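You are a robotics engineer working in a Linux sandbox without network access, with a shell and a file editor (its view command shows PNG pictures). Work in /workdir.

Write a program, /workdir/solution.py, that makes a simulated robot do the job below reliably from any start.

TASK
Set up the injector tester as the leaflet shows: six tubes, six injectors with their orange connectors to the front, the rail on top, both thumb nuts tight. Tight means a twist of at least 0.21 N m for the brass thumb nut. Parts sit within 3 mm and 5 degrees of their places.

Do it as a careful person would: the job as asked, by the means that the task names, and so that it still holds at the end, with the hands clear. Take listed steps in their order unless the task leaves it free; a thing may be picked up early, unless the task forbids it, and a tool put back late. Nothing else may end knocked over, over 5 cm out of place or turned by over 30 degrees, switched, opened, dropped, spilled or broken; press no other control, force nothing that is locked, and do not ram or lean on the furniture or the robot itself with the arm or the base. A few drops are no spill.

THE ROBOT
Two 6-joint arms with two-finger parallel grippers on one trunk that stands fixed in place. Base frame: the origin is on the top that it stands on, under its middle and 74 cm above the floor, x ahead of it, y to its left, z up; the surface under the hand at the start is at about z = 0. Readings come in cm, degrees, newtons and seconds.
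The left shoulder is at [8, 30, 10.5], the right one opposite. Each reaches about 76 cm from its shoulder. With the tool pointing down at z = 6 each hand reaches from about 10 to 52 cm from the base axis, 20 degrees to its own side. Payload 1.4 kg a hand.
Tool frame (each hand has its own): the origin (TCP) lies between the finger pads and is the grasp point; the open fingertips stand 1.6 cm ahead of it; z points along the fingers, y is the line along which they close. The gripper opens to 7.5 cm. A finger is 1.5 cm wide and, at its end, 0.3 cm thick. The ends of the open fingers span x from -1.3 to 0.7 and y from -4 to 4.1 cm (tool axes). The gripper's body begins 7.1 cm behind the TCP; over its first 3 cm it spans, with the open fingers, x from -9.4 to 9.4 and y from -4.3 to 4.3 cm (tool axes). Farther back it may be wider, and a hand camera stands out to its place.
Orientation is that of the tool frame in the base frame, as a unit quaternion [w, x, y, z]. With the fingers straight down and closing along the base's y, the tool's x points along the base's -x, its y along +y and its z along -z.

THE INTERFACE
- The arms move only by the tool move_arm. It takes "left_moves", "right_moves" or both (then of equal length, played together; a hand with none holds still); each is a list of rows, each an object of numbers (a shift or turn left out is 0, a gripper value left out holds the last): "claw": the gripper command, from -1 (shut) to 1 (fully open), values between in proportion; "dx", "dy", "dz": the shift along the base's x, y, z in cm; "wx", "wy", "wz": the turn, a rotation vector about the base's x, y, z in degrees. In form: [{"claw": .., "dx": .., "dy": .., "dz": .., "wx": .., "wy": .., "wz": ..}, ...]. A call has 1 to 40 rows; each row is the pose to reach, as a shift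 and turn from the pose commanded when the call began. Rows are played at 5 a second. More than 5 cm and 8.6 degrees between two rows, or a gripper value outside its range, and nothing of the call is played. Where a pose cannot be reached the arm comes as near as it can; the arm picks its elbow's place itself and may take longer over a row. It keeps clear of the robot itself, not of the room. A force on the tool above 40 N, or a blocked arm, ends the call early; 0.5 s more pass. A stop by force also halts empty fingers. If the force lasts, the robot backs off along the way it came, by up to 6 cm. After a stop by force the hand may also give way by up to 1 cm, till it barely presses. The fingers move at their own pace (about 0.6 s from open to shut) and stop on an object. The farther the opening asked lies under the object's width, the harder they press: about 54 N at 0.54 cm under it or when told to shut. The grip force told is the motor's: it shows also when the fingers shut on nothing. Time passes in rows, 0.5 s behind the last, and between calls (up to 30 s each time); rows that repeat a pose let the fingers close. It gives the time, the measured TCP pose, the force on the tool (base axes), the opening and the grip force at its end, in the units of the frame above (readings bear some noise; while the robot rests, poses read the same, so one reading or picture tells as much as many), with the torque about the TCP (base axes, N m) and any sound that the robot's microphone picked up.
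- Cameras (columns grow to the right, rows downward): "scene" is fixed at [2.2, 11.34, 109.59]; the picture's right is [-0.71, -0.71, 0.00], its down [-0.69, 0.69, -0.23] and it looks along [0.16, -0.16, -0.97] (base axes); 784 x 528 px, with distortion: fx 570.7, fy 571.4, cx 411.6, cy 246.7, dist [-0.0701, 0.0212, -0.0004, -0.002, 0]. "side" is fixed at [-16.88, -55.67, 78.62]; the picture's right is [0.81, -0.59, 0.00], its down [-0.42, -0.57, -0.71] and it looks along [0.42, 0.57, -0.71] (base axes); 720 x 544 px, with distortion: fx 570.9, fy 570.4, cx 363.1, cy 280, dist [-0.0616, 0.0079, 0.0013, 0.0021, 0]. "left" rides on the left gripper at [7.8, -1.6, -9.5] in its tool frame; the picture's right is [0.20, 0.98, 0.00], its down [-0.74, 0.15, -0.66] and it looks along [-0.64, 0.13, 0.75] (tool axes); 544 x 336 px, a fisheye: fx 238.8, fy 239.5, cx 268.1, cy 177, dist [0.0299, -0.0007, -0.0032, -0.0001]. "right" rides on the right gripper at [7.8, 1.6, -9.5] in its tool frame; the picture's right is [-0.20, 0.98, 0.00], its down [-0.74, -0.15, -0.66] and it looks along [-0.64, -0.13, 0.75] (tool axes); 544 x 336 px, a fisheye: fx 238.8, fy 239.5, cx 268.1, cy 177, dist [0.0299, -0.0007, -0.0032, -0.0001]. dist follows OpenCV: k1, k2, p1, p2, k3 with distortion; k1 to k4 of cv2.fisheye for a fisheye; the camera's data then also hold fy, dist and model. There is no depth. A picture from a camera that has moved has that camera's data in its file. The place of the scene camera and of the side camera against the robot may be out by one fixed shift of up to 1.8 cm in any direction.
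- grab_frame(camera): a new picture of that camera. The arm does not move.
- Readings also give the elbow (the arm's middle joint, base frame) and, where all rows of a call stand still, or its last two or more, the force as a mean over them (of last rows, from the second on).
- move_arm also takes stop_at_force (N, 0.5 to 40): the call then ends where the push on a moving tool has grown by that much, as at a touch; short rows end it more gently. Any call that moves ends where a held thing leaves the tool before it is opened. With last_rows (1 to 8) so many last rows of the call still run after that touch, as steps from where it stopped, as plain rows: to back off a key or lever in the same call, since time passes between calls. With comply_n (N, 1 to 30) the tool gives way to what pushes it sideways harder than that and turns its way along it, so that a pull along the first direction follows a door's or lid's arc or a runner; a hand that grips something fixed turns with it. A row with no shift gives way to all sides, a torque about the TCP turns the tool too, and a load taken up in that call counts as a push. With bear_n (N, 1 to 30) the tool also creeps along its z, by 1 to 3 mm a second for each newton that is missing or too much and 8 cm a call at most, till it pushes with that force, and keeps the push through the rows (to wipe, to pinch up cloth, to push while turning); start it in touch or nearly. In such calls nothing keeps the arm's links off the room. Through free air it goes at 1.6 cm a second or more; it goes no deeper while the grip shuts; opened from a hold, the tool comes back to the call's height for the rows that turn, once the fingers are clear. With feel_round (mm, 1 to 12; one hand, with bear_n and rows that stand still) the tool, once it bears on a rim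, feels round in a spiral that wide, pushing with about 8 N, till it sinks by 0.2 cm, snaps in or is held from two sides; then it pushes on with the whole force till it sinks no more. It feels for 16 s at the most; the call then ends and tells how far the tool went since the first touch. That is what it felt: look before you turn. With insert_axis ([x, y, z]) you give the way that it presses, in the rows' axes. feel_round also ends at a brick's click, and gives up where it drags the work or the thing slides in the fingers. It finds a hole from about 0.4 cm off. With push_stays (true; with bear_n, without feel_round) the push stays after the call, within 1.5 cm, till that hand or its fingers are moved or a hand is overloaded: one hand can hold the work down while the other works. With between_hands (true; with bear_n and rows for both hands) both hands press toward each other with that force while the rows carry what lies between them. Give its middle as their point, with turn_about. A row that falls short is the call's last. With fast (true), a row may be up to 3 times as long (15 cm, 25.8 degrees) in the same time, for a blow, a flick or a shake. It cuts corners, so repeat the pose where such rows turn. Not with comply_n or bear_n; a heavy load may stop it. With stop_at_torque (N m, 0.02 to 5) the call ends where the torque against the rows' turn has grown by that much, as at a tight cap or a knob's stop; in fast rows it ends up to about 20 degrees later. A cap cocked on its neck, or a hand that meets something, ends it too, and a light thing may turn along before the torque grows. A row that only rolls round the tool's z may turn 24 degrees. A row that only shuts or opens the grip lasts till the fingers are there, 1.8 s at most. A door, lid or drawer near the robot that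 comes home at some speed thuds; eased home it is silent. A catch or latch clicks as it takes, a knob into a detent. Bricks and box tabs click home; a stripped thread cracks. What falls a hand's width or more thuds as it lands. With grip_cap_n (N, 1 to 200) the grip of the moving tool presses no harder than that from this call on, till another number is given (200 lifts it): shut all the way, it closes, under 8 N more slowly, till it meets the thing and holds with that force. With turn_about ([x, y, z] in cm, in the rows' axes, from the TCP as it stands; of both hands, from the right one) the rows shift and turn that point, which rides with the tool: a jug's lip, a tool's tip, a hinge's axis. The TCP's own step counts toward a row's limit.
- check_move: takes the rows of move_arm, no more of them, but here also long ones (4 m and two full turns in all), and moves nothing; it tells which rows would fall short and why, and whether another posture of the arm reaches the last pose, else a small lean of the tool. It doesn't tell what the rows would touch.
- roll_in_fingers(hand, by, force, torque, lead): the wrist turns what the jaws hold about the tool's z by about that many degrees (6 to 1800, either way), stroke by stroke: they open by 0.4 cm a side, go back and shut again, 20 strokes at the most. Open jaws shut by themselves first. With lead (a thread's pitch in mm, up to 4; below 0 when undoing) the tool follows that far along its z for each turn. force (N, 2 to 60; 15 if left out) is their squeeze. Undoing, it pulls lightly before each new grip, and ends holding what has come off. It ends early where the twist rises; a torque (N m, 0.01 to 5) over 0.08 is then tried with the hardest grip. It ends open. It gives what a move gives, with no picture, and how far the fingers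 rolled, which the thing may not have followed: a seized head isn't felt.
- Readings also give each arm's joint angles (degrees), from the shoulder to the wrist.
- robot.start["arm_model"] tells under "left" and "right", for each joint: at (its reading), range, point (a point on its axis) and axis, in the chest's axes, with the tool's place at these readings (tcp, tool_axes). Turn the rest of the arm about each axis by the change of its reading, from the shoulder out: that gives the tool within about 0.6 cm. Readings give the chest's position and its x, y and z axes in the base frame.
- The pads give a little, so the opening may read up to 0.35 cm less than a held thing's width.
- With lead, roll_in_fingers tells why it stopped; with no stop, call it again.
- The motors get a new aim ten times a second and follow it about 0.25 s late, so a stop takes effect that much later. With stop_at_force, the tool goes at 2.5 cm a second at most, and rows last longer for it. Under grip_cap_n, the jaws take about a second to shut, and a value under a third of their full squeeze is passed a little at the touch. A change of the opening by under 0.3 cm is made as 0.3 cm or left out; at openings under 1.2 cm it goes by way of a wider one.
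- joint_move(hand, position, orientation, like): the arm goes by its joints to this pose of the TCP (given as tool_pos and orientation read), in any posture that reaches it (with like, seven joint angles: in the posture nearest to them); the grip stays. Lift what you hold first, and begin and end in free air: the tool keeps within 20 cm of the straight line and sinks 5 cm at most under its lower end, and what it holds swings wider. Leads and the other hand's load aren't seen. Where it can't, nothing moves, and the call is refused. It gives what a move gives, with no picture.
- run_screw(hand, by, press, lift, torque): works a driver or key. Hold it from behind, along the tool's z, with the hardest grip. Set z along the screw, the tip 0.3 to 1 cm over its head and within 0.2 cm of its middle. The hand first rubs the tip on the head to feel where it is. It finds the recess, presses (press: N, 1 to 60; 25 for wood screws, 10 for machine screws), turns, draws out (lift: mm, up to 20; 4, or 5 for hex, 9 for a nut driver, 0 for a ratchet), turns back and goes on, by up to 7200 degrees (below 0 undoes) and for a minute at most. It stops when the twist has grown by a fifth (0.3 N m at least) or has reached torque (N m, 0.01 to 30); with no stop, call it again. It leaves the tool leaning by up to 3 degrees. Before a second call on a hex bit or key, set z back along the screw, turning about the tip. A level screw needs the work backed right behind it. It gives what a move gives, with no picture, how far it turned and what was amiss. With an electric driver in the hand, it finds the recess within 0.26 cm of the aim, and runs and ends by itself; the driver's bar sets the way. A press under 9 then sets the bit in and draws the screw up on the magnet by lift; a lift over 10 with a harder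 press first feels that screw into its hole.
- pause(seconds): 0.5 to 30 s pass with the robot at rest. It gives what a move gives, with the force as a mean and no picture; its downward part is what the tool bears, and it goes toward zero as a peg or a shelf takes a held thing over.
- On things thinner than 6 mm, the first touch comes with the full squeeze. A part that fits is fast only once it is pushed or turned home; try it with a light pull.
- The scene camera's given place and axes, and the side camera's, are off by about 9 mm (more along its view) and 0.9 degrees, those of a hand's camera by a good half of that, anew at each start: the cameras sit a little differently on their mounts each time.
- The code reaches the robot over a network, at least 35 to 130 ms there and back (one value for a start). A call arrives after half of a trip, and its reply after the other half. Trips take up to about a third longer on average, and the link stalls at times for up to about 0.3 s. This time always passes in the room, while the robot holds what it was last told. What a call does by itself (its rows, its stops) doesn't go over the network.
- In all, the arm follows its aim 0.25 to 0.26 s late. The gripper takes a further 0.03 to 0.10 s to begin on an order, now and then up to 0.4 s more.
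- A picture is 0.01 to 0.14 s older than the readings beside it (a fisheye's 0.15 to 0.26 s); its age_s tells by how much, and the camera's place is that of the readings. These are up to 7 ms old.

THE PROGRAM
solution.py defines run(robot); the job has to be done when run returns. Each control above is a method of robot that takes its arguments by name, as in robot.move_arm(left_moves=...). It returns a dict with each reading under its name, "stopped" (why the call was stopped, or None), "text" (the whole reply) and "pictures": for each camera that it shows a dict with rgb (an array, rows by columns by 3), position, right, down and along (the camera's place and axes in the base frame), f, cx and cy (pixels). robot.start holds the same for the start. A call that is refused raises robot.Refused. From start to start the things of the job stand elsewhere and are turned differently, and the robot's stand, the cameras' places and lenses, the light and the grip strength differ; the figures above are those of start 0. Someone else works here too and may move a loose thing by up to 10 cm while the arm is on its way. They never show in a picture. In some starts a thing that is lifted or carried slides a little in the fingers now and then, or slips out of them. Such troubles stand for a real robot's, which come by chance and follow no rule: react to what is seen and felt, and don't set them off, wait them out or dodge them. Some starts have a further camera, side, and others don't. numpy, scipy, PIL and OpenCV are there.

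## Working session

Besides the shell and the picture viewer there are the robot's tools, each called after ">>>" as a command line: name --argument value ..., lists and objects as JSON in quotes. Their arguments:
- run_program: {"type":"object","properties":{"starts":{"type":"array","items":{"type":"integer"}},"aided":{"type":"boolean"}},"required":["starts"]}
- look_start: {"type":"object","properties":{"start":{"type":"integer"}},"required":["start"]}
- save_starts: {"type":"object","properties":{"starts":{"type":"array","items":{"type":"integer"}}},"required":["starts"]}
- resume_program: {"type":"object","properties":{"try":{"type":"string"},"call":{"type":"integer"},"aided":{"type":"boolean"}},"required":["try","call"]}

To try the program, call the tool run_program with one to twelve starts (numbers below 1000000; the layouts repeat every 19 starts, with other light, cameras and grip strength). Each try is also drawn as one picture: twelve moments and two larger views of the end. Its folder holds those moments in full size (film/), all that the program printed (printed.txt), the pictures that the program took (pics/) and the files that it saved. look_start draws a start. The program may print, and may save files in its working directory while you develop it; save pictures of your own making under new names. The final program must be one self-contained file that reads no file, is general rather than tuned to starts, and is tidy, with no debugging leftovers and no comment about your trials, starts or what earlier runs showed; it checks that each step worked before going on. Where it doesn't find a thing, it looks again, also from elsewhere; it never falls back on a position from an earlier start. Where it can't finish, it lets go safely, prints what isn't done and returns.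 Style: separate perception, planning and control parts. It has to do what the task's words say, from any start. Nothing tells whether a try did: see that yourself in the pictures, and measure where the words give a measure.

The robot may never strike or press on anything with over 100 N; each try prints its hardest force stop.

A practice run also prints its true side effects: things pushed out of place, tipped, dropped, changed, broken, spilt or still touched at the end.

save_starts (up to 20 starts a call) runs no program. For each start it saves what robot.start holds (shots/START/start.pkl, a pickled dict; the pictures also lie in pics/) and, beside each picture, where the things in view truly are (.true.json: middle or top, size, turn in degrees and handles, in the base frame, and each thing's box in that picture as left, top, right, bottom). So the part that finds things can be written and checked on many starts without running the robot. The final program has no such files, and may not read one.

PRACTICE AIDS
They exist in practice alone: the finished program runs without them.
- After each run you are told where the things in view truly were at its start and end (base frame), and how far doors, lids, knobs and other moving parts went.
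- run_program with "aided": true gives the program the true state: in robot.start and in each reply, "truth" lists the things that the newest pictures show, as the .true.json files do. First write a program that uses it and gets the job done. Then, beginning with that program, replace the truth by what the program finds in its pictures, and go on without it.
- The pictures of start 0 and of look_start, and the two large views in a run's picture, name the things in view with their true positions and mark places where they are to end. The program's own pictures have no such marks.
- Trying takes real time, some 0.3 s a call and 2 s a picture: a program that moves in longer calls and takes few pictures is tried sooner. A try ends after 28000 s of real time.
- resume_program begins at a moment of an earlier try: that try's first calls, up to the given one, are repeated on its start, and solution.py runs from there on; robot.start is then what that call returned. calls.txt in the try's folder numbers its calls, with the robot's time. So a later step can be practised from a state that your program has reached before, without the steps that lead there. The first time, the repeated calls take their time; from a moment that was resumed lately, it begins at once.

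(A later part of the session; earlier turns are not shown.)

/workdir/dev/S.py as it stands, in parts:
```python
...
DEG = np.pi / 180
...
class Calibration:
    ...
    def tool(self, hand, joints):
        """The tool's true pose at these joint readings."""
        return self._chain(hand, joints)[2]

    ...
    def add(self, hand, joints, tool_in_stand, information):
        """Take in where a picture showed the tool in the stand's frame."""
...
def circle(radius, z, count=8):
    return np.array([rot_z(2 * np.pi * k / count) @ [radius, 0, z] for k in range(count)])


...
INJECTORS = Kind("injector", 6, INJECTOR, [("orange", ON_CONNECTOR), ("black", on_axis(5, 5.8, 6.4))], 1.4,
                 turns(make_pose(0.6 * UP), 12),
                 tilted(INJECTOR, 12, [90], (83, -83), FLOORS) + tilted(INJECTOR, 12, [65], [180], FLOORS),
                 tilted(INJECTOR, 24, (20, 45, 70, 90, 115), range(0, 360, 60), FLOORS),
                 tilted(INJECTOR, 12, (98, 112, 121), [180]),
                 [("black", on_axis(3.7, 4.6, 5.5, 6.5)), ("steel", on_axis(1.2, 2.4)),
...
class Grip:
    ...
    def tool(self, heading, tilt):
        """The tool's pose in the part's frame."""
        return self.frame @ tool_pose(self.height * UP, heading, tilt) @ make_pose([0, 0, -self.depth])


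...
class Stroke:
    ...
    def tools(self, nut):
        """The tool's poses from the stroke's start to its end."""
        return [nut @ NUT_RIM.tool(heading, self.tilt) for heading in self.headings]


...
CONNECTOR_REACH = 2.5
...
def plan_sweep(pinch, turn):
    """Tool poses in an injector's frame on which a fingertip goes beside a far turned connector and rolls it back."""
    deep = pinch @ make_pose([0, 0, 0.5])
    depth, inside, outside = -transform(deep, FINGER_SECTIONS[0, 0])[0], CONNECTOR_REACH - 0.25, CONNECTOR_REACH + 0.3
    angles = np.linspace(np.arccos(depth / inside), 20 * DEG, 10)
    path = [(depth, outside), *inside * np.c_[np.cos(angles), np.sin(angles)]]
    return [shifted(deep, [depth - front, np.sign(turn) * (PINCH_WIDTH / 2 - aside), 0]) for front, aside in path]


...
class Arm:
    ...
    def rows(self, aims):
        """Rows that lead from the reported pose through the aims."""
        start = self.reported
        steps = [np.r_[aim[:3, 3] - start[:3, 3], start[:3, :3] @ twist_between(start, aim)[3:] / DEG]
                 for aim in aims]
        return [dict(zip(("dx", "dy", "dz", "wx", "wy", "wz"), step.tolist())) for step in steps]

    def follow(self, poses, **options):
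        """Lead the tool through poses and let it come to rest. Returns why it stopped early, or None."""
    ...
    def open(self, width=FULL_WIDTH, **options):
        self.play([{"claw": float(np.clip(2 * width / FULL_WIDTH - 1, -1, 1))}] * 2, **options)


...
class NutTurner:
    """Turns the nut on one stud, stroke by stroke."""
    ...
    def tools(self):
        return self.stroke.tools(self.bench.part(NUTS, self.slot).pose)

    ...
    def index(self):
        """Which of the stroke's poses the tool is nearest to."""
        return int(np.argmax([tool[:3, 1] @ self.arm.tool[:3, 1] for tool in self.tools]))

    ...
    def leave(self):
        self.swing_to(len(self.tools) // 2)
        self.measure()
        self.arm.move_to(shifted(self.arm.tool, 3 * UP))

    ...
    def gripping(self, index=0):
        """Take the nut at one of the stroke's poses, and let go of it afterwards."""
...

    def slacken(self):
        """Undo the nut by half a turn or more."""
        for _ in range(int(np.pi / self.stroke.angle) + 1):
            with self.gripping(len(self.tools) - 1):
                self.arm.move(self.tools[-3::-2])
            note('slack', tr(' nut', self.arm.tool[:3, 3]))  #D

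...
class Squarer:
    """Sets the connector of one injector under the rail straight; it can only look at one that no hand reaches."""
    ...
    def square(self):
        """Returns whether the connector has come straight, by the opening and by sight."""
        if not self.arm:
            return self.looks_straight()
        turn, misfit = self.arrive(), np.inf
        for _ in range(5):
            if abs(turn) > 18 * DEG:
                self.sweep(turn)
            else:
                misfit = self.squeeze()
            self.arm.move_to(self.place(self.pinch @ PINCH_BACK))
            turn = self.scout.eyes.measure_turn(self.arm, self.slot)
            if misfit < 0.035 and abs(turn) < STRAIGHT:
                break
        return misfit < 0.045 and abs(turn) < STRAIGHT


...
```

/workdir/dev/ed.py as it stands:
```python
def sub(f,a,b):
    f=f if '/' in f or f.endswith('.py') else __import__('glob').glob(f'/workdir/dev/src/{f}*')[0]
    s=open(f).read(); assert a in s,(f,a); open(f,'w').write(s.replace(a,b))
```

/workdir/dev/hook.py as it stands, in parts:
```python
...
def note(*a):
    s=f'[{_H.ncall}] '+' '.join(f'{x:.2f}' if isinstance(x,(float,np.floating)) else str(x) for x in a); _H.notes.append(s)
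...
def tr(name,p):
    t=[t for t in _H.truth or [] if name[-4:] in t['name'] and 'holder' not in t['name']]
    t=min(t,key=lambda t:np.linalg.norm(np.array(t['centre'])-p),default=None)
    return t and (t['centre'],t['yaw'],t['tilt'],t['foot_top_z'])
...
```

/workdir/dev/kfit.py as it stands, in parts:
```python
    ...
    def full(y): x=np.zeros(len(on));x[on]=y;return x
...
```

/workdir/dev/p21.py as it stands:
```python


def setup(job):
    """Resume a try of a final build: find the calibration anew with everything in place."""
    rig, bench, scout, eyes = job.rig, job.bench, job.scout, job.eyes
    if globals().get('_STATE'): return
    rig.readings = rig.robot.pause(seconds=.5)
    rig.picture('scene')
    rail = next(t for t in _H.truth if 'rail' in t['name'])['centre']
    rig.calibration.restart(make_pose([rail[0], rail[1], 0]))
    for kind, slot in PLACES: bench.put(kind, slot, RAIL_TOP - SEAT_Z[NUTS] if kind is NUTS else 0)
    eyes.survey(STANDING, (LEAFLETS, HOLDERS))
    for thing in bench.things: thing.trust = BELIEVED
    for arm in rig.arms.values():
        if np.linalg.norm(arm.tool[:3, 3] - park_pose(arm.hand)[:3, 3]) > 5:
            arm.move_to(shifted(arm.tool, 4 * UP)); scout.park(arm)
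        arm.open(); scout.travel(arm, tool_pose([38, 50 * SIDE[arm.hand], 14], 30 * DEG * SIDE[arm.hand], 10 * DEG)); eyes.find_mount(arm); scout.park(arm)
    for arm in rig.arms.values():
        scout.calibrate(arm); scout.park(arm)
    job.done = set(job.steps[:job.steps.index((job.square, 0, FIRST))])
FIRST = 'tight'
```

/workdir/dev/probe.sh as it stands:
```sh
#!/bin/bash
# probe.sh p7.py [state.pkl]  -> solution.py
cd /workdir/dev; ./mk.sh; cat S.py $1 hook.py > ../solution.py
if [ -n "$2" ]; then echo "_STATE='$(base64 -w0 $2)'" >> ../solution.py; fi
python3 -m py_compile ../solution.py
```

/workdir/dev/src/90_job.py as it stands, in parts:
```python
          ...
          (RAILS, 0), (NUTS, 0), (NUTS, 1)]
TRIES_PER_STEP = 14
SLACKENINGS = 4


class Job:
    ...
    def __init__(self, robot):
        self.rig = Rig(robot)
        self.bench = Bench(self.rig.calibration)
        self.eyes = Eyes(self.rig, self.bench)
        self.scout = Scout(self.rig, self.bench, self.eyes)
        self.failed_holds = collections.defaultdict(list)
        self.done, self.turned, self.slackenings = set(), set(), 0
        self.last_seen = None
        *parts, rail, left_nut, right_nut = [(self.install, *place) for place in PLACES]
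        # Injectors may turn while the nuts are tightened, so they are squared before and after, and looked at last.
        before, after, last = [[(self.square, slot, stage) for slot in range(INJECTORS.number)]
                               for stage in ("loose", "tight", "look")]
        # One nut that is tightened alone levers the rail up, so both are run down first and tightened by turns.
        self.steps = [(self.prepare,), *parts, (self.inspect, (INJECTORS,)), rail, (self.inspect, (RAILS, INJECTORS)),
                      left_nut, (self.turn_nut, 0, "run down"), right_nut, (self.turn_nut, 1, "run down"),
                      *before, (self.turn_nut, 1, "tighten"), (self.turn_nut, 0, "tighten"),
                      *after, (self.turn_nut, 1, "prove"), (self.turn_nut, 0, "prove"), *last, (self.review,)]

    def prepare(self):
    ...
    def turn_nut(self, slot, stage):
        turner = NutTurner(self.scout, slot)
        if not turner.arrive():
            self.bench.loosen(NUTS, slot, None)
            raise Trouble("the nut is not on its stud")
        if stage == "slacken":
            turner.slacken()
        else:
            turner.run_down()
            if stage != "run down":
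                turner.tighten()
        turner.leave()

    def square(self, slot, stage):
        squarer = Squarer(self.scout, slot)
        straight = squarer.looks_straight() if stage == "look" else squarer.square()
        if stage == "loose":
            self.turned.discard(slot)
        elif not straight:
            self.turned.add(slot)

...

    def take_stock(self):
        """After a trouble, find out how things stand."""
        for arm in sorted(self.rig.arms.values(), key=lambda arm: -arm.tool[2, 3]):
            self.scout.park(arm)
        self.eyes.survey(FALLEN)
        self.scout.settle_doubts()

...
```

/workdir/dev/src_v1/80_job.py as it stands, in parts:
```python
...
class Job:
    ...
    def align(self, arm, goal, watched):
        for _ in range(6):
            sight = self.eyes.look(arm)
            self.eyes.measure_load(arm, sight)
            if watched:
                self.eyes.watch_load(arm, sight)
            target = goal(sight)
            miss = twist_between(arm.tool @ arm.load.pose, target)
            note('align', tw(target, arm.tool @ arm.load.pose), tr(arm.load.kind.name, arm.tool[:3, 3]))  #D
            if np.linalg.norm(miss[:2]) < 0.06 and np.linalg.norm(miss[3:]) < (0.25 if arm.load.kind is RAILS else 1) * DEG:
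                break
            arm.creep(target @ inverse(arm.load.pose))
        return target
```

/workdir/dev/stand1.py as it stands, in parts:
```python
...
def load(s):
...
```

```bash
cd /workdir; grep -h "SPIN\|SHUT\|SWE\|TROUBLE\|slack\|twists" runs/045_start408/notes.txt | awk -F'[][]' '$2<620' | sed 's/\[\[.*//' | cut -c1-175
```

```text
[50] SPIN 0 4.33 0.62 true 3.00 
[52] SHUT 1.42 [ 1.  -2.5  0.4] [ 0.01 -0.03 -0.03  0.25 -0.01  0.4 ] 120.00
[55] SPIN 0 3.62 0.64 true 2.00 
[58] SPIN 1 0.74 0.73 true 1.00 
[61] SHUT 1.39 [ 1.3 -2.   1. ] [-0.    0.04  0.03 -0.25  0.06 -0.35] 128.00
[64] SPIN 1 0.68 0.65 true 1.00 
[67] SPIN 2 -1.63 0.72 true -2.00 
[69] SHUT 1.41 [-0.2 -0.5 -0.4] [ 0.01  0.08  0.02 -0.33 -0.24 -0.3 ] 120.00
[72] SPIN 2 -1.04 0.71 true -1.00 
[75] SPIN 3 74.06 0.72 true 64.00 
[79] SWEEP 74.06 [-0.1 -1.8  0.4] [-0.15  0.01 -0.02 -0.1  -0.22 -0.35] 120.00
[80] SWEPT [-0.7 -1.2  2.6] [-0.03 -0.09 -0.    0.18 -0.13  0.1 ]
[82] SPIN 3 73.60 0.75 true 64.00 
[84] SWEEP 73.60 [-1.4  0.7  1.7] [-0.12  0.02 -0.   -0.41 -0.13 -0.64] 120.00
[85] SWEPT [-0.2 -0.8  1.1] [-0.17 -0.09  0.02  0.11 -0.62 -0.46]
[87] SPIN 3 74.25 0.73 true 64.00 
[90] SWEEP 74.25 [ 0.  -1.1  1.7] [-0.05  0.03  0.04 -0.17 -0.24 -0.37] 120.00
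[91] SWEPT [-0.4 -1.7  1.5] [-0.16 -0.17  0.02  0.23 -0.3  -0.39]
[93] SPIN 3 63.07 0.73 true 64.00 
[97] SWEEP 63.07 [ 0.5 -0.4 -1.3] [-0.05 -0.03  0.03 -0.04  0.01 -0.22] 120.00
[98] SWEPT [ 0.5 -3.3  1.6] [-0.11  0.   -0.06  0.06 -0.47 -0.06]
[100] SPIN 3 74.76 0.75 true 64.00 
[103] SWEEP 74.76 [ 0.1 -1.6  1.3] [-0.01 -0.08  0.   -0.14 -0.33 -0.08] 120.00
[104] SWEPT [ 0.  -1.6  0.7] [-0.17 -0.05  0.02  0.09 -0.55 -0.42]
[106] SPIN 3 60.37 0.75 true 64.00 
[109] SPIN 4 1.43 0.73 true 1.00 
[113] SHUT 1.41 [-0.8 -1.3  2.1] [ 0.02  0.02  0.    0.31  0.   -0.05] 113.00
[116] SPIN 4 1.82 0.70 true 1.00 
[119] SPIN 5 0.03 0.70 true 0.00 
[123] SHUT 1.39 [2.  3.6 0.9] [ 0.13 -0.03 -0.03  0.14  0.15  0.38] 105.00
[126] SPIN 5 -0.25 0.76 true 0.00 
[145] twists 0.05 [0.   0.11 0.53 0.37 0.23 0.36 0.53] ([31.5, 9.8, 19.5], -60.0, 0, [18.6, 20.5])
[156] twists 0.05 [0.   0.16 0.5  0.38 0.2  0.38 0.6 ] ([31.5, 9.8, 19.5], -61.0, 0, [18.6, 20.5])
[163] twists 0.05 [0.   0.15 0.54 0.45] ([31.5, 9.8, 19.5], -61.0, 0, [18.6, 20.5])
[185] twists 0.02 [0.   0.19 0.41 0.63 0.36 0.13 0.46] ([31.5, 40.2, 19.5], -70.0, 0, [18.6, 20.5])
[195] twists 0.02 [0.   0.19 0.37 0.6  0.36 0.14 0.45] ([31.5, 40.2, 19.5], -70.0, 0, [18.6, 20.5])
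[205] twists 0.02 [0.   0.1  0.4  0.59 0.31 0.14 0.49] ([31.5, 40.2, 19.5], -70.0, 0, [18.6, 20.5])
[211] SPIN 0 3.94 0.63 true 2.00 
[214] SPIN 1 0.50 0.70 true 1.00 
[217] SPIN 2 -0.91 0.80 true -1.00 
[220] SPIN 3 60.27 0.81 true 64.00 
[223] SPIN 4 2.21 0.74 true 1.00 
[226] SPIN 5 0.03 0.75 true 0.00 
[226] TROUBLE turned {3}
[235] slack ([31.5, 40.2, 19.6], 44.0, 0, [18.6, 20.5])
[239] slack ([31.5, 40.2, 19.6], 161.0, 0, [18.7, 20.6])
[250] slack ([31.5, 9.8, 19.6], 60.0, 0, [18.6, 20.5])
[254] slack ([31.5, 9.8, 19.6], -177.0, 0, [18.7, 20.6])
[261] SPIN 0 8.57 0.68 true 9.00 
[266] SHUT 1.41 [-1.9 -0.7 -1. ] [ 0.01 -0.02  0.01  0.2   0.12 -0.01] 120.00
[269] SPIN 0 -0.11 0.68 true -1.00 
[272] SPIN 1 0.45 0.71 true 1.00 
[274] SHUT 1.39 [0.1 0.8 2.2] [ 0.02 -0.01  0.07 -0.06 -0.09 -0.09] 128.00
[277] SPIN 1 1.36 0.64 true 1.00 
[280] SPIN 2 -1.18 0.68 true -2.00 
[283] SHUT 1.39 [-0.5 -1.4  2.3] [-0.01  0.06  0.03 -0.15 -0.14 -0.35] 120.00
[286] SPIN 2 0.83 0.76 true 1.00 
[289] SPIN 3 86.63 0.79 true 92.00 
[292] SWEEP 86.63 [ 0.6 -1.7  1.6] [ 0.02  0.01  0.05 -0.45 -0.13 -0.29] 120.00
[293] SWEPT [ 1.3 -0.3  0. ] [-0.2  -0.07  0.14  0.39 -0.48 -0.32]
[295] SPIN 3 86.43 0.74 true 92.00 
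[298] SWEEP 86.43 [-0.1 -0.7  0.4] [-0.03  0.02  0.04  0.03 -0.33 -0.08] 120.00
[299] SWEPT [ 0.6 -1.3  1.5] [-0.26 -0.11  0.03 -0.04 -0.13 -0.24]
[301] SPIN 3 86.36 0.80 true 92.00 
[303] SWEEP 86.36 [-1.  -0.3  1.9] [-0.1   0.   -0.01 -0.7  -0.1  -0.28] 120.00
[304] SWEPT [ 0.3 -0.5  1.8] [-0.22 -0.09  0.07  0.13 -0.54 -0.3 ]
[306] SPIN 3 86.73 0.78 true 89.00 
[309] SWEEP 86.73 [-0.4 -1.8  1.8] [ 0.02  0.08 -0.01 -0.42  0.05 -0.12] 120.00
[310] SWEPT [-0.6 -1.5  1.1] [-0.22 -0.13  0.03  0.56 -0.46 -0.77]
[312] SPIN 3 86.58 0.73 true 86.00 
[316] SWEEP 86.58 [-0.5 -0.8  2.7] [-0.01 -0.02  0.02 -0.02  0.02 -0.04] 120.00
[317] SWEPT [ 0.  -1.7  0.4] [-0.19  0.01  0.05  0.21 -0.48 -0.38]
[319] SPIN 3 82.02 0.69 true 78.00 
[322] SPIN 4 10.39 0.77 true 11.00 
[325] SHUT 1.39 [-0.7 -0.7  1.3] [ 0.02 -0.    0.09 -0.3  -0.21  0.12] 113.00
[328] SPIN 4 1.86 0.72 true 2.00 
[331] SPIN 5 1.07 0.71 true 0.00 
[334] SHUT 1.41 [-1.1 -2.7  0.2] [ 0.06  0.02  0.04  0.06 -0.47 -0.03] 105.00
[337] SPIN 5 1.10 0.71 true 1.00 
[365] twists 0.04 [ 0.    0.   -0.04 -0.02  0.04  0.01  0.1   0.01  0.12  0.1   0.01  0.05  0.05  0.01  0.12  0.03] ([31.5, 9.8, 19.6], 66.0, 0, [18.6, 20.5])
[383] twists 0.04 [0.   0.08 0.05 0.06 0.   0.01 0.04 0.   0.12 0.02 0.04 0.09 0.21 0.24 0.33 0.45] ([31.5, 9.8, 19.5], -50.0, 0, [18.6, 20.5])
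[388] twists 0.04 [0.   0.45 0.58] ([31.5, 9.8, 19.5], -61.0, 0, [18.6, 20.5])
[419] twists 0.04 [0.   0.07 0.11 0.17 0.06 0.12 0.13 0.1  0.12 0.14 0.09 0.1  0.05 0.07 0.04 0.11] ([31.5, 40.2, 19.6], 41.0, 0, [18.6, 20.5])
[437] twists 0.04 [ 0.   -0.03  0.05  0.08  0.22  0.14  0.17  0.15  0.19  0.15  0.16  0.49  0.29  0.15  0.59] ([31.5, 40.2, 19.5], -38.0, 0, [18.6, 20.5])
[445] twists 0.04 [0.   0.21 0.23 0.58 0.48] ([31.5, 40.2, 19.5], -38.0, 0, [18.6, 20.5])
[451] SPIN 0 12.73 0.74 true 13.00 
[457] SHUT 1.41 [-0.8  1.5  2.6] [-0.01 -0.1  -0.11  0.29  0.25 -0.31] 120.00
[460] SPIN 0 3.49 0.65 true 3.00 
[463] SPIN 1 0.23 0.73 true 1.00 
[468] SHUT 1.39 [-0.4  0.5  0.3] [-0.05 -0.06 -0.01 -0.04 -0.28  0.04] 128.00
[471] SPIN 1 0.65 0.69 true 1.00 
[474] SPIN 2 0.08 0.70 true 0.00 
[477] SHUT 1.39 [0.8 0.1 1. ] [ 0.02  0.04  0.08 -0.2  -0.17  0.16] 120.00
[480] SPIN 2 0.45 0.78 true 0.00 
[483] SPIN 3 81.37 0.74 true 75.00 
[486] SWEEP 81.37 [1.7 0.  1.4] [ 0.01  0.01 -0.   -0.2  -0.13 -0.12] 120.00
[487] SWEPT [-0.2 -1.8  0.6] [-0.26 -0.01 -0.01  0.1  -0.41 -0.37]
[489] SPIN 3 81.51 0.74 true 75.00 
[492] SWEEP 81.51 [-0.9 -0.9  1.8] [-0.02  0.06  0.07 -0.42 -0.18 -0.19] 120.00
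[493] SWEPT [ 0.7 -1.3  1.2] [-0.2  -0.15  0.06  0.51 -0.53 -0.27]
[495] SPIN 3 80.77 0.68 true 75.00 
[498] SWEEP 80.77 [ 0.  -0.7  1.7] [-0.03 -0.02 -0.03 -0.24 -0.01 -0.16] 120.00
[499] SWEPT [ 0.  -2.1 -0.3] [-0.16 -0.02  0.07  0.16 -0.51 -0.46]
[501] SPIN 3 81.95 0.77 true 75.00 
[504] SWEEP 81.95 [ 0.3  1.9 -2. ] [-0.   -0.07 -0.01  0.18 -0.04 -0.05] 120.00
[505] SWEPT [-0.6 -1.2  1. ] [-0.27 -0.02  0.05 -0.06 -0.52 -0.5 ]
[507] SPIN 3 81.47 0.71 true 75.00 
[510] SWEEP 81.47 [0.7 0.5 1. ] [-0.02 -0.1   0.01  0.07 -0.37 -0.1 ] 120.00
[511] SWEPT [ 0.7 -0.9  1.3] [-0.22 -0.06  0.09  0.1  -0.27 -0.6 ]
[513] SPIN 3 81.21 0.70 true 75.00 
[516] SPIN 4 1.92 0.77 true 2.00 
[519] SHUT 1.41 [-1.8 -0.1  2.5] [-0.05  0.04 -0.01  0.24 -0.1  -0.44] 113.00
[522] SPIN 4 1.86 0.69 true 1.00 
[525] SPIN 5 0.75 0.74 true 1.00 
[528] SHUT 1.41 [-0.7  1.6 -0.5] [ 0.08 -0.06  0.   -0.12 -0.15  0.46] 105.00
[531] SPIN 5 0.57 0.73 true 1.00 
[550] twists 0.02 [0.   0.15 0.55 0.43 0.27 0.38 0.6 ] ([31.5, 9.8, 19.5], -61.0, 0, [18.6, 20.5])
[557] twists 0.02 [0.   0.11 0.54 0.47] ([31.5, 9.8, 19.5], -61.0, 0, [18.6, 20.5])
[577] twists 0.02 [0.   0.22 0.3  0.61 0.45] ([31.5, 40.2, 19.5], -38.0, 0, [18.6, 20.5])
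[583] SPIN 0 3.85 0.68 true 3.00 
[586] SPIN 1 0.54 0.67 true 1.00 
[589] SPIN 2 0.84 0.70 true 0.00 
[592] SPIN 3 81.38 0.66 true 75.00 
[595] SPIN 4 1.78 0.69 true 1.00 
[598] SPIN 5 0.68 0.70 true 1.00 
[598] TROUBLE turned {3}
[607] slack ([31.5, 40.2, 19.6], 79.0, 0, [18.6, 20.5])
[611] slack ([31.5, 40.2, 19.6], -164.0, 0, [18.7, 20.6])
```

```bash
cd /workdir; grep -h "SPIN\|SHUT\|SWE\|TROUBLE\|slack\|twists" runs/045_start408/notes.txt | awk -F'[][]' '$2>=620' | sed 's/\[\[.*//' | awk '/SPIN/{printf "%s s%s %.0f/%.0f; ",$1,$3,$4,$7;next} /SHUT/{printf "P%s ",$3;next} /SWEEP/{printf "W ";next} /SWEPT/{next} /twists/{n=split($0,a,"("); printf "\n T %s %s",$1,a[2];next} {print "\n"$0}' | cut -c1-900; python3 - <<'EOF'
import pickle,numpy as np
L=pickle.load(open('/workdir/runs/045_start408/log.pkl','rb'))
d=np.array([x[3] for x in L]);print([ (i,round(d[i:i+50].sum())) for i in range(0,len(d),50)])
EOF
```

```text
[622] slack ([31.5, 9.8, 19.6], 59.0, 0, [18.6, 20.5])

[626] slack ([31.5, 9.8, 19.6], 179.0, 0, [18.7, 20.6])
[633] s0 4/3; P1.39 [639] s0 1/0; [642] s1 1/1; P1.39 [648] s1 2/1; [651] s2 0/0; P1.41 [657] s2 2/1; [660] s3 49/55; W [666] s3 49/54; W [673] s3 49/49; W [680] s3 4/5; P1.41 [688] s3 4/3; [691] s4 9/9; P1.41 [697] s4 2/2; [700] s5 1/1; P1.41 [706] s5 1/1; 
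 T [734] [31.5, 9.8, 19.6], 62.0, 0, [18.6, 20.5])
 T [754] [31.5, 9.8, 19.5], -53.0, 0, [18.6, 20.5])
 T [762] [31.5, 9.8, 19.5], -72.0, 0, [18.6, 20.5])
 T [793] [31.5, 40.2, 19.6], 75.0, 0, [18.6, 20.5])
 T [812] [31.5, 40.2, 19.5], -38.0, 0, [18.6, 20.5])
 T [823] [31.5, 40.2, 19.5], -38.0, 0, [18.6, 20.5])
 T [834] [31.5, 40.2, 19.5], -38.0, 0, [18.6, 20.5])
 T [844] [31.5, 40.2, 19.5], -38.0, 0, [18.6, 20.5])[850] s0 28/31; W [855] s0 28/30; W [860] s0 28/29; W [865] s0 26/28; W [870] s0 26/28; W [875] s0 25/27; [878] s1 0/1; P1.39 [883] s1 1/1; [886] s2 9/9; P1.41 [891] s2 3/3; [894] s3 10/11; P1.41 [903] s3 4/3; [906] s4 2/2; P1.41 [915] s4 2/2; [918] s5 0/1; P1.39 [924] s5 1/1; 
 T [941] [31.5, 9.8, 19.5], -72.0, 0, [18.6, 20.5])
 T [964] [31.5, 40.2, 19.5], -38.0, 0, [18.6, 20.5])
 T [975] [31.5, 40.2, 19.5], -38.0, 0, [18.6, 20.5])
 T [986] [31.5, 40.2, 19.5], -38.0, 0, [18.6, 20.5])[992] s0 25/27; [995] s1 0/1; [998] s2 3/3; [1001] s3 3/3; [1004] s4 2/2; [1007] s5 1/1; 
[1007] TROUBLE turned {0}

[1016] slack ([31.5, 40.2, 19.6], 78.0, 0, [18.6, 20.5])

[1020] slack ([31.5, 40.2, 19.6], -165.0, 0, [18.7, 20.6])

[1031] slack ([31.5, 9.8, 19.6], 35.0, 0, [18.6, 20.5])

[1035] slack ([31.5, 9.8, 19.6], 153.0, 0, [18.7, 20.6])
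[1042] s0 26/28; W [1047] s0 -3/-4; P1.41 [1055] s0 2/2; [1058] s1 -1/0; P1.39 [1064] s1 2/0; [1067] s2 0/1; P1.39 [1072] s2 0/0; [1075] s3 27/30; W [1083] s3 4/5; P1.41 [1089] s3 2/2; [1092] s4 5/6; P1.41 [1098] s4 -0/0; [1101] s5 1/1; P1.41 [1107] s5 1/1; 
 T [1135] [31.5, 9.8, 19.6], 38.0, 0, [18.6, 20.5])
 T [1152] [31.5, 9.8, 19.5], -61.0, 0, [18.6, 20.5])
 T [1163] [31.5, 9.8, 19.5], -70.0, 0, [18.6, 20.5])
 T [1174] [31.5, 9.8, 19.5], -72.0, 0, [18.6, 20.5])
 T [1185] [31.5, 9.8, 19.5], -73.0, 0, [18.6, 20.5])
 T [1198] [31.5, 9.8, 19.5], -76.0, 0, [18.6, 20.5])
 T [1207] [31.5, 9.8, 19.5], -77.0, 0, [18.6, 20.5])
 T [1238] [31.5, 40.2, 19.6], 74.0, 0, [18.6, 20.5])
 T [1256] [31.5, 40.2, 19.5], -38.0, 0, [18.6, 20.5])
 T [1267] [31.5, 40.2, 19.5], -38.0, 0, [18.6, 20.5])
 T [1278] [31.5, 40.2, 19.5], -38.0, 0, [18.6, 20.5])[1284] s0 82/79; W [1289] s0 82/79; W [1294] s0 82/78; W [1299] s0 82/78; W [1304] s0 81/78; W [1309] s0 82/78; [1312] s1 -0/1; P1.39 [1317] s1 2/1; [1320] s2 -1/-1; P1.41 [1328] s2 -0/-1; [1331] s3 6/9; P1.41 [1337] s3 3/3; [1340] s4 0/0; P1.41 [1345] s4 0/0; [1348] s5 -0/1; P1.41 [1354] s5 0/1; 
 T [1375] [31.5, 9.8, 19.5], -77.0, 0, [18.6, 20.5])
 T [1384] [31.5, 9.8, 19.5], -77.0, 0, [18.6, 20.5])
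 T [1393] [31.5, 9.8, 19.5], -77.0, 0, [18.6, 20.5])
 T [1416] [31.5, 40.2, 19.5], -38.0, 0, [18.6, 20.5])
 T [1426] [31.5, 40.2, 19.5], -38.0, 0, [18.6, 20.5])[1432] s0 81/78; [1435] s1 0/1; [1438] s2 -0/-1; [1441] s3 3/3; [1444] s4 -0/0; [1447] s5 1/1; 
[1447] TROUBLE turned {0}

[1456] slack ([31.5, 40.2, 19.6], 79.0, 0, [18.6, 20.5])

[1460] slack ([31.5, 40.2, 19.6], -164.0, 0, [18.7, 20.6])

[1471] slack ([31.5, 9.8, 19.6], 31.0, 0, [18.6, 20.5])

[1475] slack ([31.5, 9.8, 19.6], 149.0, 0, [18.7, 20.6])
[1482] s0 82/79; W [1487] s0 81/74; W [1492] s0 62/63; W [1497] s0 50/56; W [1503] s0 48/53; W [1508] s0 -2/-2; [1511] s1 0/1; P1.39 [1520] s1 0/0; [1523] s2 25/27; W [1528] s2 4/5; P1.41 [1536] s2 2/2; [1539] s3 74/64; W [1548] s3 61/62; W [1554] s3 61/60; W [1560] s3 60/59; W [1567] s3 58/57; W [1573] s3 50/55; [1576] s4 36/39; W [1582] s4 27/29; W [1588] s4 7/7; P1.39 [1595] s4 1/1; [1598] s5 1/0; P1.39 [1605] s5 -1/0; 
 T [1633] [31.5, 9.8, 19.6], 32.0, 0, [18.6, 20.5])
 T [1649] [31.5, 9.8, 19.5], -62.0, 0, [18.6, 20.5])
 T [1657] [31.5, 9.8, 19.5], -68.0, 0, [18.6, 20.5])
 T [1688] [31.5, 40.2, 19.6], 75.0, 0, [18.6, 20.5])
 T [1707] [31.5, 40.2, 19.5], -38.0, 0, [18.6, 20.5])
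 T [1717] [31.5, 40.2, 19.5], -38.0, 0, [18.6, 20.5])
 T [1725] [31.5, 40.2, 19.5], -38.0, 0, [18.6, 20.5])[1731] s0 31/34; W [1736] s0 34/33; W [1741] s0 30/33; W [1746] s0 30/32; W [1751] s0 30/32; W [1756] s0 29/31; [1759] s1 -0/0; P1.39 [1764] s1 0/0; [1767] s2 65/57; W [1772] s2 57/57; W [1778] s2 66/57; W [1784] s2 65/57; W [1790] s2 66/57; W [1795] s2 57/57; [1798] s3 63/54; W [1804] s3 54/54; W [1811] s3 49/54; W [1816] s3 64/54; W [1822] s3 49/54; W [1828] s3 50/54; [1831] s4 1/1; P1.39 [1837] s4 0/0; [1840] s5 0/0; P1.39 [1848] s5 -1/0; 
 T [1867] [31.5, 9.8, 19.5], -68.0, 0, [18.6, 20.5])
 T [1877] [31.5, 9.8, 19.5], -68.0, 0, [18.6, 20.5])
 T [1889] [31.5, 9.8, 19.5], -68.0, 0, [18.6, 20.5])
 T [1912] [31.5, 40.2, 19.5], -38.0, 0, [18.6, 20.5])
 T [1923] [31.5, 40.2, 19.5], -38.0, 0, [18.6, 20.5])
 T [1934] [31.5, 40.2, 19.5], -38.0, 0, [18.6, 20.5])[1940] s0 29/31; [1943] s1 -0/0; [1946] s2 66/57; [1949] s3 50/54; [1952] s4 1/0; [1955] s5 -1/0; 
[(0, 98), (50, 63), (100, 69), (150, 109), (200, 106), (250, 91), (300, 97), (350, 97), (400, 145), (450, 61), (500, 76), (550, 87), (600, 195), (650, 174), (700, 114), (750, 185), (800, 235), (850, 115), (900, 96), (950, 167), (1000, 164), (1050, 253), (1100, 230), (1150, 212), (1200, 182), (1250, 170), (1300, 85), (1350, 152), (1400, 140), (1450, 250), (1500, 259), (1550, 201), (1600, 121), (1650, 160), (1700, 150), (1750, 111), (1800, 110), (1850, 147), (1900, 163), (1950, 21)]
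```

```bash
cd /workdir; cat > dev/spinplot.py <<'EOF'
import pickle,sys,numpy as np,cv2
def series(run):
    L=pickle.load(open(f'/workdir/runs/{run}/log.pkl','rb'));rows=[];mid=None
    for i,(name,kw,r,dt) in enumerate(L):
        T=r.get('truth') or []
        rail=[t for t in T if 'rail' in t['name'] and t['centre'][2]>17]
        if rail: mid=rail[0]['centre'][1]
        y=[np.nan]*8
        if mid is not None:
            for t in T:
                if t['name']=='fuel injector' and t['centre'][2]>13:
                    a=np.radians(t['yaw']+90);k=int(round(2.5-(t['centre'][1]+.75*np.sin(a)-mid)/4.6))
                    if 0<=k<6: y[k]=t['yaw']+90
                if 'nut' in t['name'] and t['centre'][2]>19: y[6+(t['centre'][1]<mid)]=t['yaw']
        rows.append([i,r.get('time_s',np.nan),dt,r.get('left_gripper_width',np.nan),r.get('right_gripper_width',np.nan),*y])
    return np.array(rows,float)
if __name__=='__main__':
    R=series(sys.argv[1]);lo,hi=int(sys.argv[2]),int(sys.argv[3]);R=R[lo:hi]
    t=R[:,1].copy()
    for i in range(len(t)):
        if np.isnan(t[i]): t[i]=t[i-1] if i else np.nanmin(t)
    W=1800;im=np.full((760,W,3),255,np.uint8);X=((t-t[0])/(t[-1]-t[0])*(W-60)+40).astype(int)
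    C=[(0,0,255),(0,140,255),(0,160,0),(255,0,0),(200,0,200),(0,0,0),(0,0,200),(200,100,0)]
    for v in range(-20,101,20): cv2.line(im,(40,400-3*v),(W,400-3*v),(220,220,220));cv2.putText(im,str(v),(2,404-3*v),0,.4,(0,0,0))
    for k in range(8):
        for x,v in zip(X,R[:,5+k]):
            if not np.isnan(v): cv2.circle(im,(x,int(400-3*v) if k<6 else int(620-v*.6)),2,C[k],-1)
    for i in range(0,len(R),max(10,len(R)//300*10)): cv2.putText(im,str(int(R[i,0])),(X[i]-10,750),0,.4,(0,0,0));cv2.line(im,(X[i],730),(X[i],740),(0,0,0))
    dts=np.diff(t,prepend=t[0])
    for x,a,b in zip(X,R[:,2],dts):
        if b>.5: cv2.circle(im,(x,int(90-15*min(a/b,5.5))),1,(90,90,90),-1)
    cv2.imwrite('/workdir/v/a.png',im)
EOF
python3 dev/spinplot.py 045_start408 1000 1740
```

```text
(no output)
```

View /workdir/v/a.png

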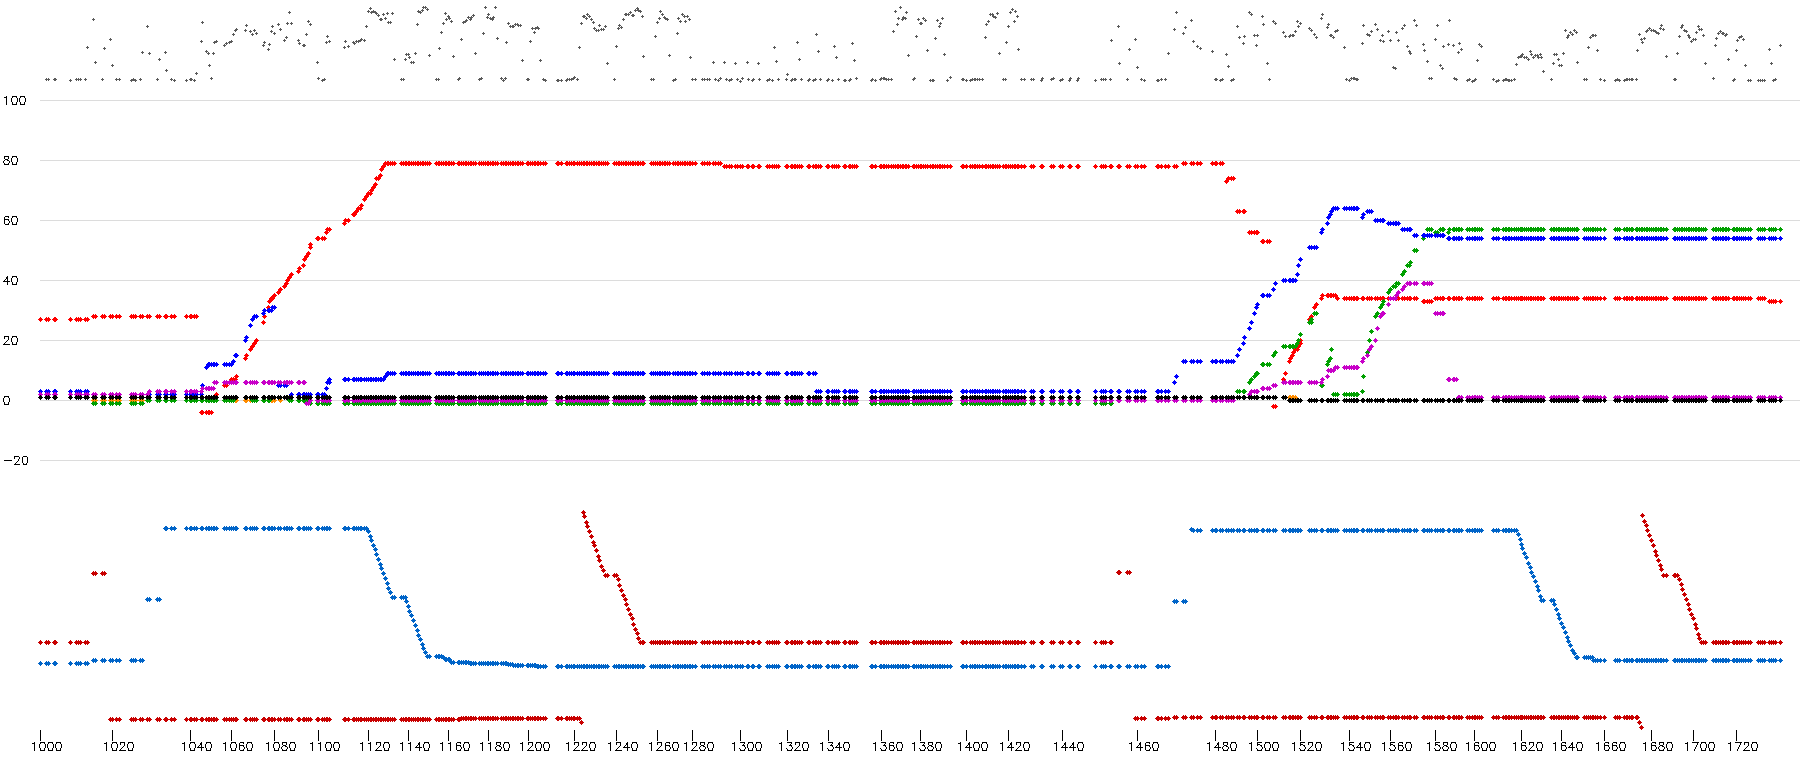

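```bash
cd /workdir; ls runs/*/log.pkl | wc -l; ls runs/*/log.pkl | sed 's#runs/##; s#_start.*##' | sort | uniq -c | tr '\n' ' '; cat > dev/spinev.py <<'EOF'
import glob,sys,re,numpy as np
from spinplot import series
for f in sorted(glob.glob(f'/workdir/runs/{sys.argv[1]}*/log.pkl')):
    run=f.split('/')[-2];R=series(run);N=open(f[:-7]+'notes.txt').read().split('\n')
    marks=[(int(m[1]),m[2][:4]) for l in N if (m:=re.match(r'\[(\d+)\] (SHUT|turn|twists|slack|== PLAN brass)',l))]
    out=[]
    for k in range(6):
        I=np.where(~np.isnan(R[:,5+k]))[0]
        if not len(I): continue
        y=R[I,5+k];d=np.diff(y);run_=[]
        for j in np.where(d!=0)[0]:
            if run_ and I[j+1]-run_[-1][1]<40 and np.sign(d[j])==np.sign(run_[-1][2]): run_[-1][1]=I[j+1];run_[-1][2]+=d[j];run_[-1][3]+=1
            else: run_.append([I[j],I[j+1],d[j],1])
        for a,b,s,n in run_:
            if abs(s)>=4 and (n>1 or b-a>3): out.append(f's{k}:{a}-{b}:{s:+.0f}({next((m for c,m in marks if c>=b),"")})')
    tw=[c for c,m in marks if m=='twis']
    print(run,'first twist',tw[:1],*out,flush=True)
EOF
cd dev; python3 spinev.py 040
```

```text
49
      1 002       1 005       2 006       1 007       2 008       1 009       1 010       1 011       1 012       1 013       1 014       2 015       8 016       1 017       6 019       1 023       1 026       4 037       1 039      10 040       1 044       1 045 040_start1010 first twist [791] s3:528-543:+4(SHUT)
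040_start1011 first twist [820] s0:851-889:-4(twis) s3:516-532:-6(SHUT)
040_start1014 first twist [866] s3:510-521:-5(SHUT)
040_start1016 first twist [818]
040_start1020 first twist [850]
040_start1021 first twist [839]
040_start1025 first twist [937]
040_start1088 first twist [803]
040_start1103 first twist [862] s4:591-603:+4(turn)
040_start1150 first twist [860]
```

```bash
cd /workdir/dev; python3 - <<'EOF'
from ed import sub
sub('62','''CONNECTOR_REACH - 0.25, CONNECTOR_REACH + 0.3
    angles = np.linspace(np.arccos(depth / inside), 20 * DEG, 10)
''','''CONNECTOR_REACH - 0.6, CONNECTOR_REACH + 0.3
    angles = np.linspace(np.arccos(depth / inside), 24 * DEG, 10)
''')
sub('87','''        for _ in range(5):
            if abs(turn) > 18 * DEG:''','''        for _ in range(6):
            if abs(turn) > 18 * DEG:''')
sub('85','''    def slacken(self):
''','''    def bring_to_bear(self):
        """Turn the nut briskly until it presses on the rail, under which the injectors may creep round till then."""
        for _ in range(5):
            with self.gripping():
                stopped = self.arm.follow(self.tools[2::2], stop_at_torque=0.3)  #D
                note('bear', self.arm.twist, stopped or '', tr(' nut', self.arm.tool[:3, 3]))  #D
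                if stopped: return  #D
                continue  #D
                if self.arm.follow(self.tools[2::2], stop_at_torque=0.3):
                    return

    def slacken(self):
''')
sub('90','''SLACKENINGS = 4
''','''REPAIRS = 3
''')
sub('90','''self.done, self.turned, self.slackenings =''','''self.done, self.turned, self.repairs =''')
sub('90','''        # Injectors may turn while the nuts are tightened, so they are squared before and after, and looked at last.
        before, after, last = [[(self.square, slot, stage) for slot in range(INJECTORS.number)]
                               for stage in ("loose", "tight", "look")]
''','''        # Injectors may turn until the rail is held down, so they are squared after that, and looked at last.
        squares, looks = [[(self.check_connector, slot, action) for slot in range(INJECTORS.number)]
                          for action in (Squarer.square, Squarer.looks_straight)]
''')
sub('90','''                      left_nut, (self.turn_nut, 0, "run down"), right_nut, (self.turn_nut, 1, "run down"),
                      *before, (self.turn_nut, 1, "tighten"), (self.turn_nut, 0, "tighten"),
                      *after, (self.turn_nut, 1, "prove"), (self.turn_nut, 0, "prove"), *last, (self.review,)]
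''','''                      left_nut, (self.turn_nut, 0, "run down"), right_nut,
                      (self.turn_nut, 1, "tighten"), (self.turn_nut, 0, "tighten"),
                      *squares, (self.turn_nut, 1, "prove"), (self.turn_nut, 0, "prove"), *looks, (self.repair,)]
''')
s=open('src/90_job.py').read()
a=s.index('        if stage == "slacken":');b=s.index('    def take_stock')
s=s[:a]+'''        for action in NUT_STAGES[stage]:
            action(turner)
        turner.leave()

    def check_connector(self, slot, action):
        if not action(Squarer(self.scout, slot)):
            self.turned.add(slot)

    def repair(self):
        """Square the injectors that the rail has clamped askew, with the nearer nut slackened.

        The other nut keeps the rail still meanwhile. All connectors and both nuts are checked anew afterwards.
        """
        if self.turned and self.repairs < REPAIRS:
            note('TROUBLE turned', self.turned)  #D
            turned, self.turned, self.repairs = sorted(self.turned), set(), self.repairs + 1
            self.done.discard((self.check_connector, 0, Squarer.square))
            for nut, slots in itertools.groupby(turned, lambda slot: slot // 3):
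                self.turn_nut(nut, "slacken")
                for slot in slots:
                    Squarer(self.scout, slot).square()
                self.turn_nut(nut, "tighten")

'''+s[b:]
s=s.replace('''TRIES_PER_STEP = 14
''','''NUT_STAGES = {"run down": [NutTurner.run_down],
              "tighten": [NutTurner.run_down, NutTurner.bring_to_bear, NutTurner.tighten],
              "prove": [NutTurner.tighten],
              "slacken": [NutTurner.slacken]}
TRIES_PER_STEP = 14
''')
open('src/90_job.py','w').write(s)
sub('p21.py','''    if globals().get('_STATE'): return
''','''    job.done = set(job.steps[:job.steps.index((job.check_connector, 0, Squarer.square))])
    if globals().get('_STATE'):
        job.done = set(job.steps[:-1]); job.turned = {3}; job.repairs = 2
        return
''')
sub('p21.py','''    job.done = set(job.steps[:job.steps.index((job.square, 0, FIRST))])
FIRST = 'tight'
''','')
EOF
ls ../runs/045_start408/state*.pkl | head -3; ./probe.sh p21.py $(ls ../runs/045_start408/state*.pkl | head -1)
```

```text
../runs/045_start408/state0047.pkl
../runs/045_start408/state0055.pkl
../runs/045_start408/state0064.pkl
```

>>> resume_program --try "041_start408" --call 1012 --aided true

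```text
start 408: the program ran to its end; ended at 2241 s after 257 calls; force stops 0; side effects: none; picture: runs/046_start408/film.png
truly, at the start (base frame, cm): measuring tube middle [23.6, 47.7, 5.0], turned 67.0 degrees; fuel injector middle [19.7, -4.9, 4.0], turned -93.0 degrees; measuring tube middle [17.3, 57.4, 5.0], turned -103.0 degrees; fuel injector middle [19.4, -9.9, 4.0], turned -93.0 degrees; measuring tube middle [25.4, 57.7, 5.0], turned -148.0 degrees; fuel injector middle [19.1, -14.9, 4.0], turned -93.0 degrees; measuring tube middle [33.1, 49.9, 5.0], turned -101.0 degrees; fuel injector middle [26.2, -5.3, 4.0], turned -93.0 degrees; measuring tube middle [42.9, 56.5, 5.0], turned -1.0 degrees; fuel injector middle [25.9, -10.3, 4.0], turned -93.0 degrees; measuring tube middle [37.1, 65.2, 5.0], turned -85.0 degrees; fuel injector middle [25.6, -15.2, 4.0], turned -93.0 degrees; red fuel rail middle [46.8, 20.9, 2.1], turned -108.0 degrees; brass thumb nut middle [42.2, 51.4, 1.0], turned -125.0 degrees; brass thumb nut middle [40.2, -2.5, 1.0], turned -78.0 degrees; injector holder middle [23.2, -10.1, 1.1], turned -93.0 degrees
truly, at the end (base frame, cm): measuring tube middle [31.5, 18.1, 7.0], turned -135.0 degrees; fuel injector middle [30.8, 31.9, 13.8], turned -89.0 degrees; measuring tube middle [31.5, 36.5, 7.0], turned -126.0 degrees; fuel injector middle [30.7, 13.5, 13.8], turned -90.0 degrees; measuring tube middle [31.5, 31.9, 7.0], turned 101.0 degrees; fuel injector middle [30.8, 18.1, 13.8], turned -89.0 degrees; measuring tube middle [31.5, 13.5, 7.0], turned -161.0 degrees; fuel injector middle [30.8, 36.5, 13.8], turned -87.0 degrees; measuring tube middle [31.6, 27.3, 7.0], turned -101.0 degrees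; fuel injector middle [30.8, 27.4, 13.8], turned -92.0 degrees; measuring tube middle [31.5, 22.7, 7.0], turned -170.0 degrees; fuel injector middle [31.2, 22.1, 13.8], turned -27.0 degrees; red fuel rail middle [31.5, 25.0, 18.0], turned -90.0 degrees; brass thumb nut middle [31.5, 9.8, 19.5], turned -60.0 degrees; brass thumb nut middle [31.5, 40.2, 19.5], turned -70.0 degrees
Not done: the connectors [4] are not straight to the front.
[0] TROUBLE turned {3} [257] calls 257 real 511.69 in calls 471.17
```

```bash
cd /workdir; grep -h "SPIN\|SHUT\|SWE\|TROUBLE\|slack\|twists\|bear" runs/046_start408/notes.txt | sed 's/\[\[.*//' | cut -c1-150 | head -32; sed -n '/^def run_down/,/^def/p' /dev/null; ls runs/046_start408/pics | grep png | tr '\n' ' ' | cut -c1-400
```

```text
[0] TROUBLE turned {3}
[9] slack ([31.5, 9.8, 19.5], -60.0, 0, [18.6, 20.5])
[13] slack ([31.5, 9.8, 19.5], -59.0, 0, [18.6, 20.5])
[19] SPIN 3 75.70 0.80 true 64.00 
[22] SWEEP 75.70 [1.  1.3 1.1] [-0.06  0.06 -0.02 -0.17 -0.07 -0.18] 120.00
[23] SWEPT [-1.9 -4.1  1.5] [-0.37 -0.81  0.06  1.92 -0.56 -1.61]
[25] SPIN 3 57.64 0.74 true 64.00 
[28] SWEEP 57.64 [-0.7 -1.5  2.5] [-0.03  0.01  0.06 -0.07 -0.3  -0.43] 120.00
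[29] SWEPT [-1.2 -2.8  1.4] [-0.3  -0.74 -0.03  1.79 -0.38 -0.93]
[31] SPIN 3 74.58 0.76 true 64.00 
[34] SWEEP 74.58 [-0.9 -1.7  1.3] [-0.09  0.    0.01 -0.13 -0.23 -0.06] 120.00
[35] SWEPT [-1.3 -3.1  3.2] [-0.31 -0.78  0.13  2.27 -0.2  -1.05]
[37] SPIN 3 59.22 0.74 true 64.00 
[39] SWEEP 59.22 [-1.1 -0.4  1.5] [-0.05 -0.03 -0.01 -0.29  0.16 -0.26] 120.00
[40] SWEPT [-0.8 -3.   1.8] [-0.26 -0.71 -0.02  1.79 -0.49 -1.29]
[42] SPIN 3 73.46 0.77 true 64.00 
[45] SWEEP 73.46 [-0.5 -0.3 -1.1] [-0.06 -0.07 -0.   -0.03 -0.28 -0.36] 120.00
[46] SWEPT [-1.7 -4.2  1.5] [-0.3  -0.74  0.03  2.1  -0.2  -0.9 ]
[48] SPIN 3 74.79 0.74 true 64.00 
[51] SWEEP 74.79 [-0.4 -1.4  0.8] [ 0.04 -0.01  0.02  0.05 -0.05 -0.27] 120.00
[52] SWEPT [-2.3 -3.7  2.8] [-0.27 -0.68 -0.02  1.95 -0.22 -0.94]
[54] SPIN 3 73.74 0.70 true 64.00 
[62] bear -0.28 stopped in row 3 (left hand): the torque grew by the amount asked; the commanded pose is now the measured one ([31.5, 9.8, 19.5], -59.
[77] twists 0.02 [0.   0.21 0.62 0.4  0.22 0.45] ([31.5, 9.8, 19.5], -59.0, 0, [18.6, 20.5])
[84] twists 0.02 [0.   0.29 0.59 0.45] ([31.5, 9.8, 19.5], -59.0, 0, [18.6, 20.5])
[91] SPIN 0 3.92 0.64 true 3.00 
[93] SHUT 1.42 [-0.7 -0.9  0.3] [-0.01 -0.07 -0.    0.3  -0.11 -0.18] 120.00
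[96] SPIN 0 2.61 0.63 true 3.00 
[99] SPIN 1 0.30 0.70 true 1.00 
[101] SHUT 1.39 [ 0.4 -0.6 -0.4] [-0.02  0.03  0.03 -0.3   0.17 -0.42] 128.00
[104] SPIN 1 0.80 0.66 true 1.00 
[107] SPIN 2 -1.64 0.78 true -2.00 
1078_left.png 1089_left.png 1093_left.png 1099_left.png 1105_left.png 1111_left.png 1116_left.png 1122_left.png 1128_left.png 1132_left.png 1161_left.png 1166_left.png 1171_left.png 1174_left.png 1179_left.png 1182_left.png 1190_left.png 1193_left.png 1199_left.png 1205_left.png 1213_left.png 1218_left.png 1224_left.png 1230_left.png 1233_left.png 1241_left.png 1244_left.png 1250_left.png 1253_lef
```

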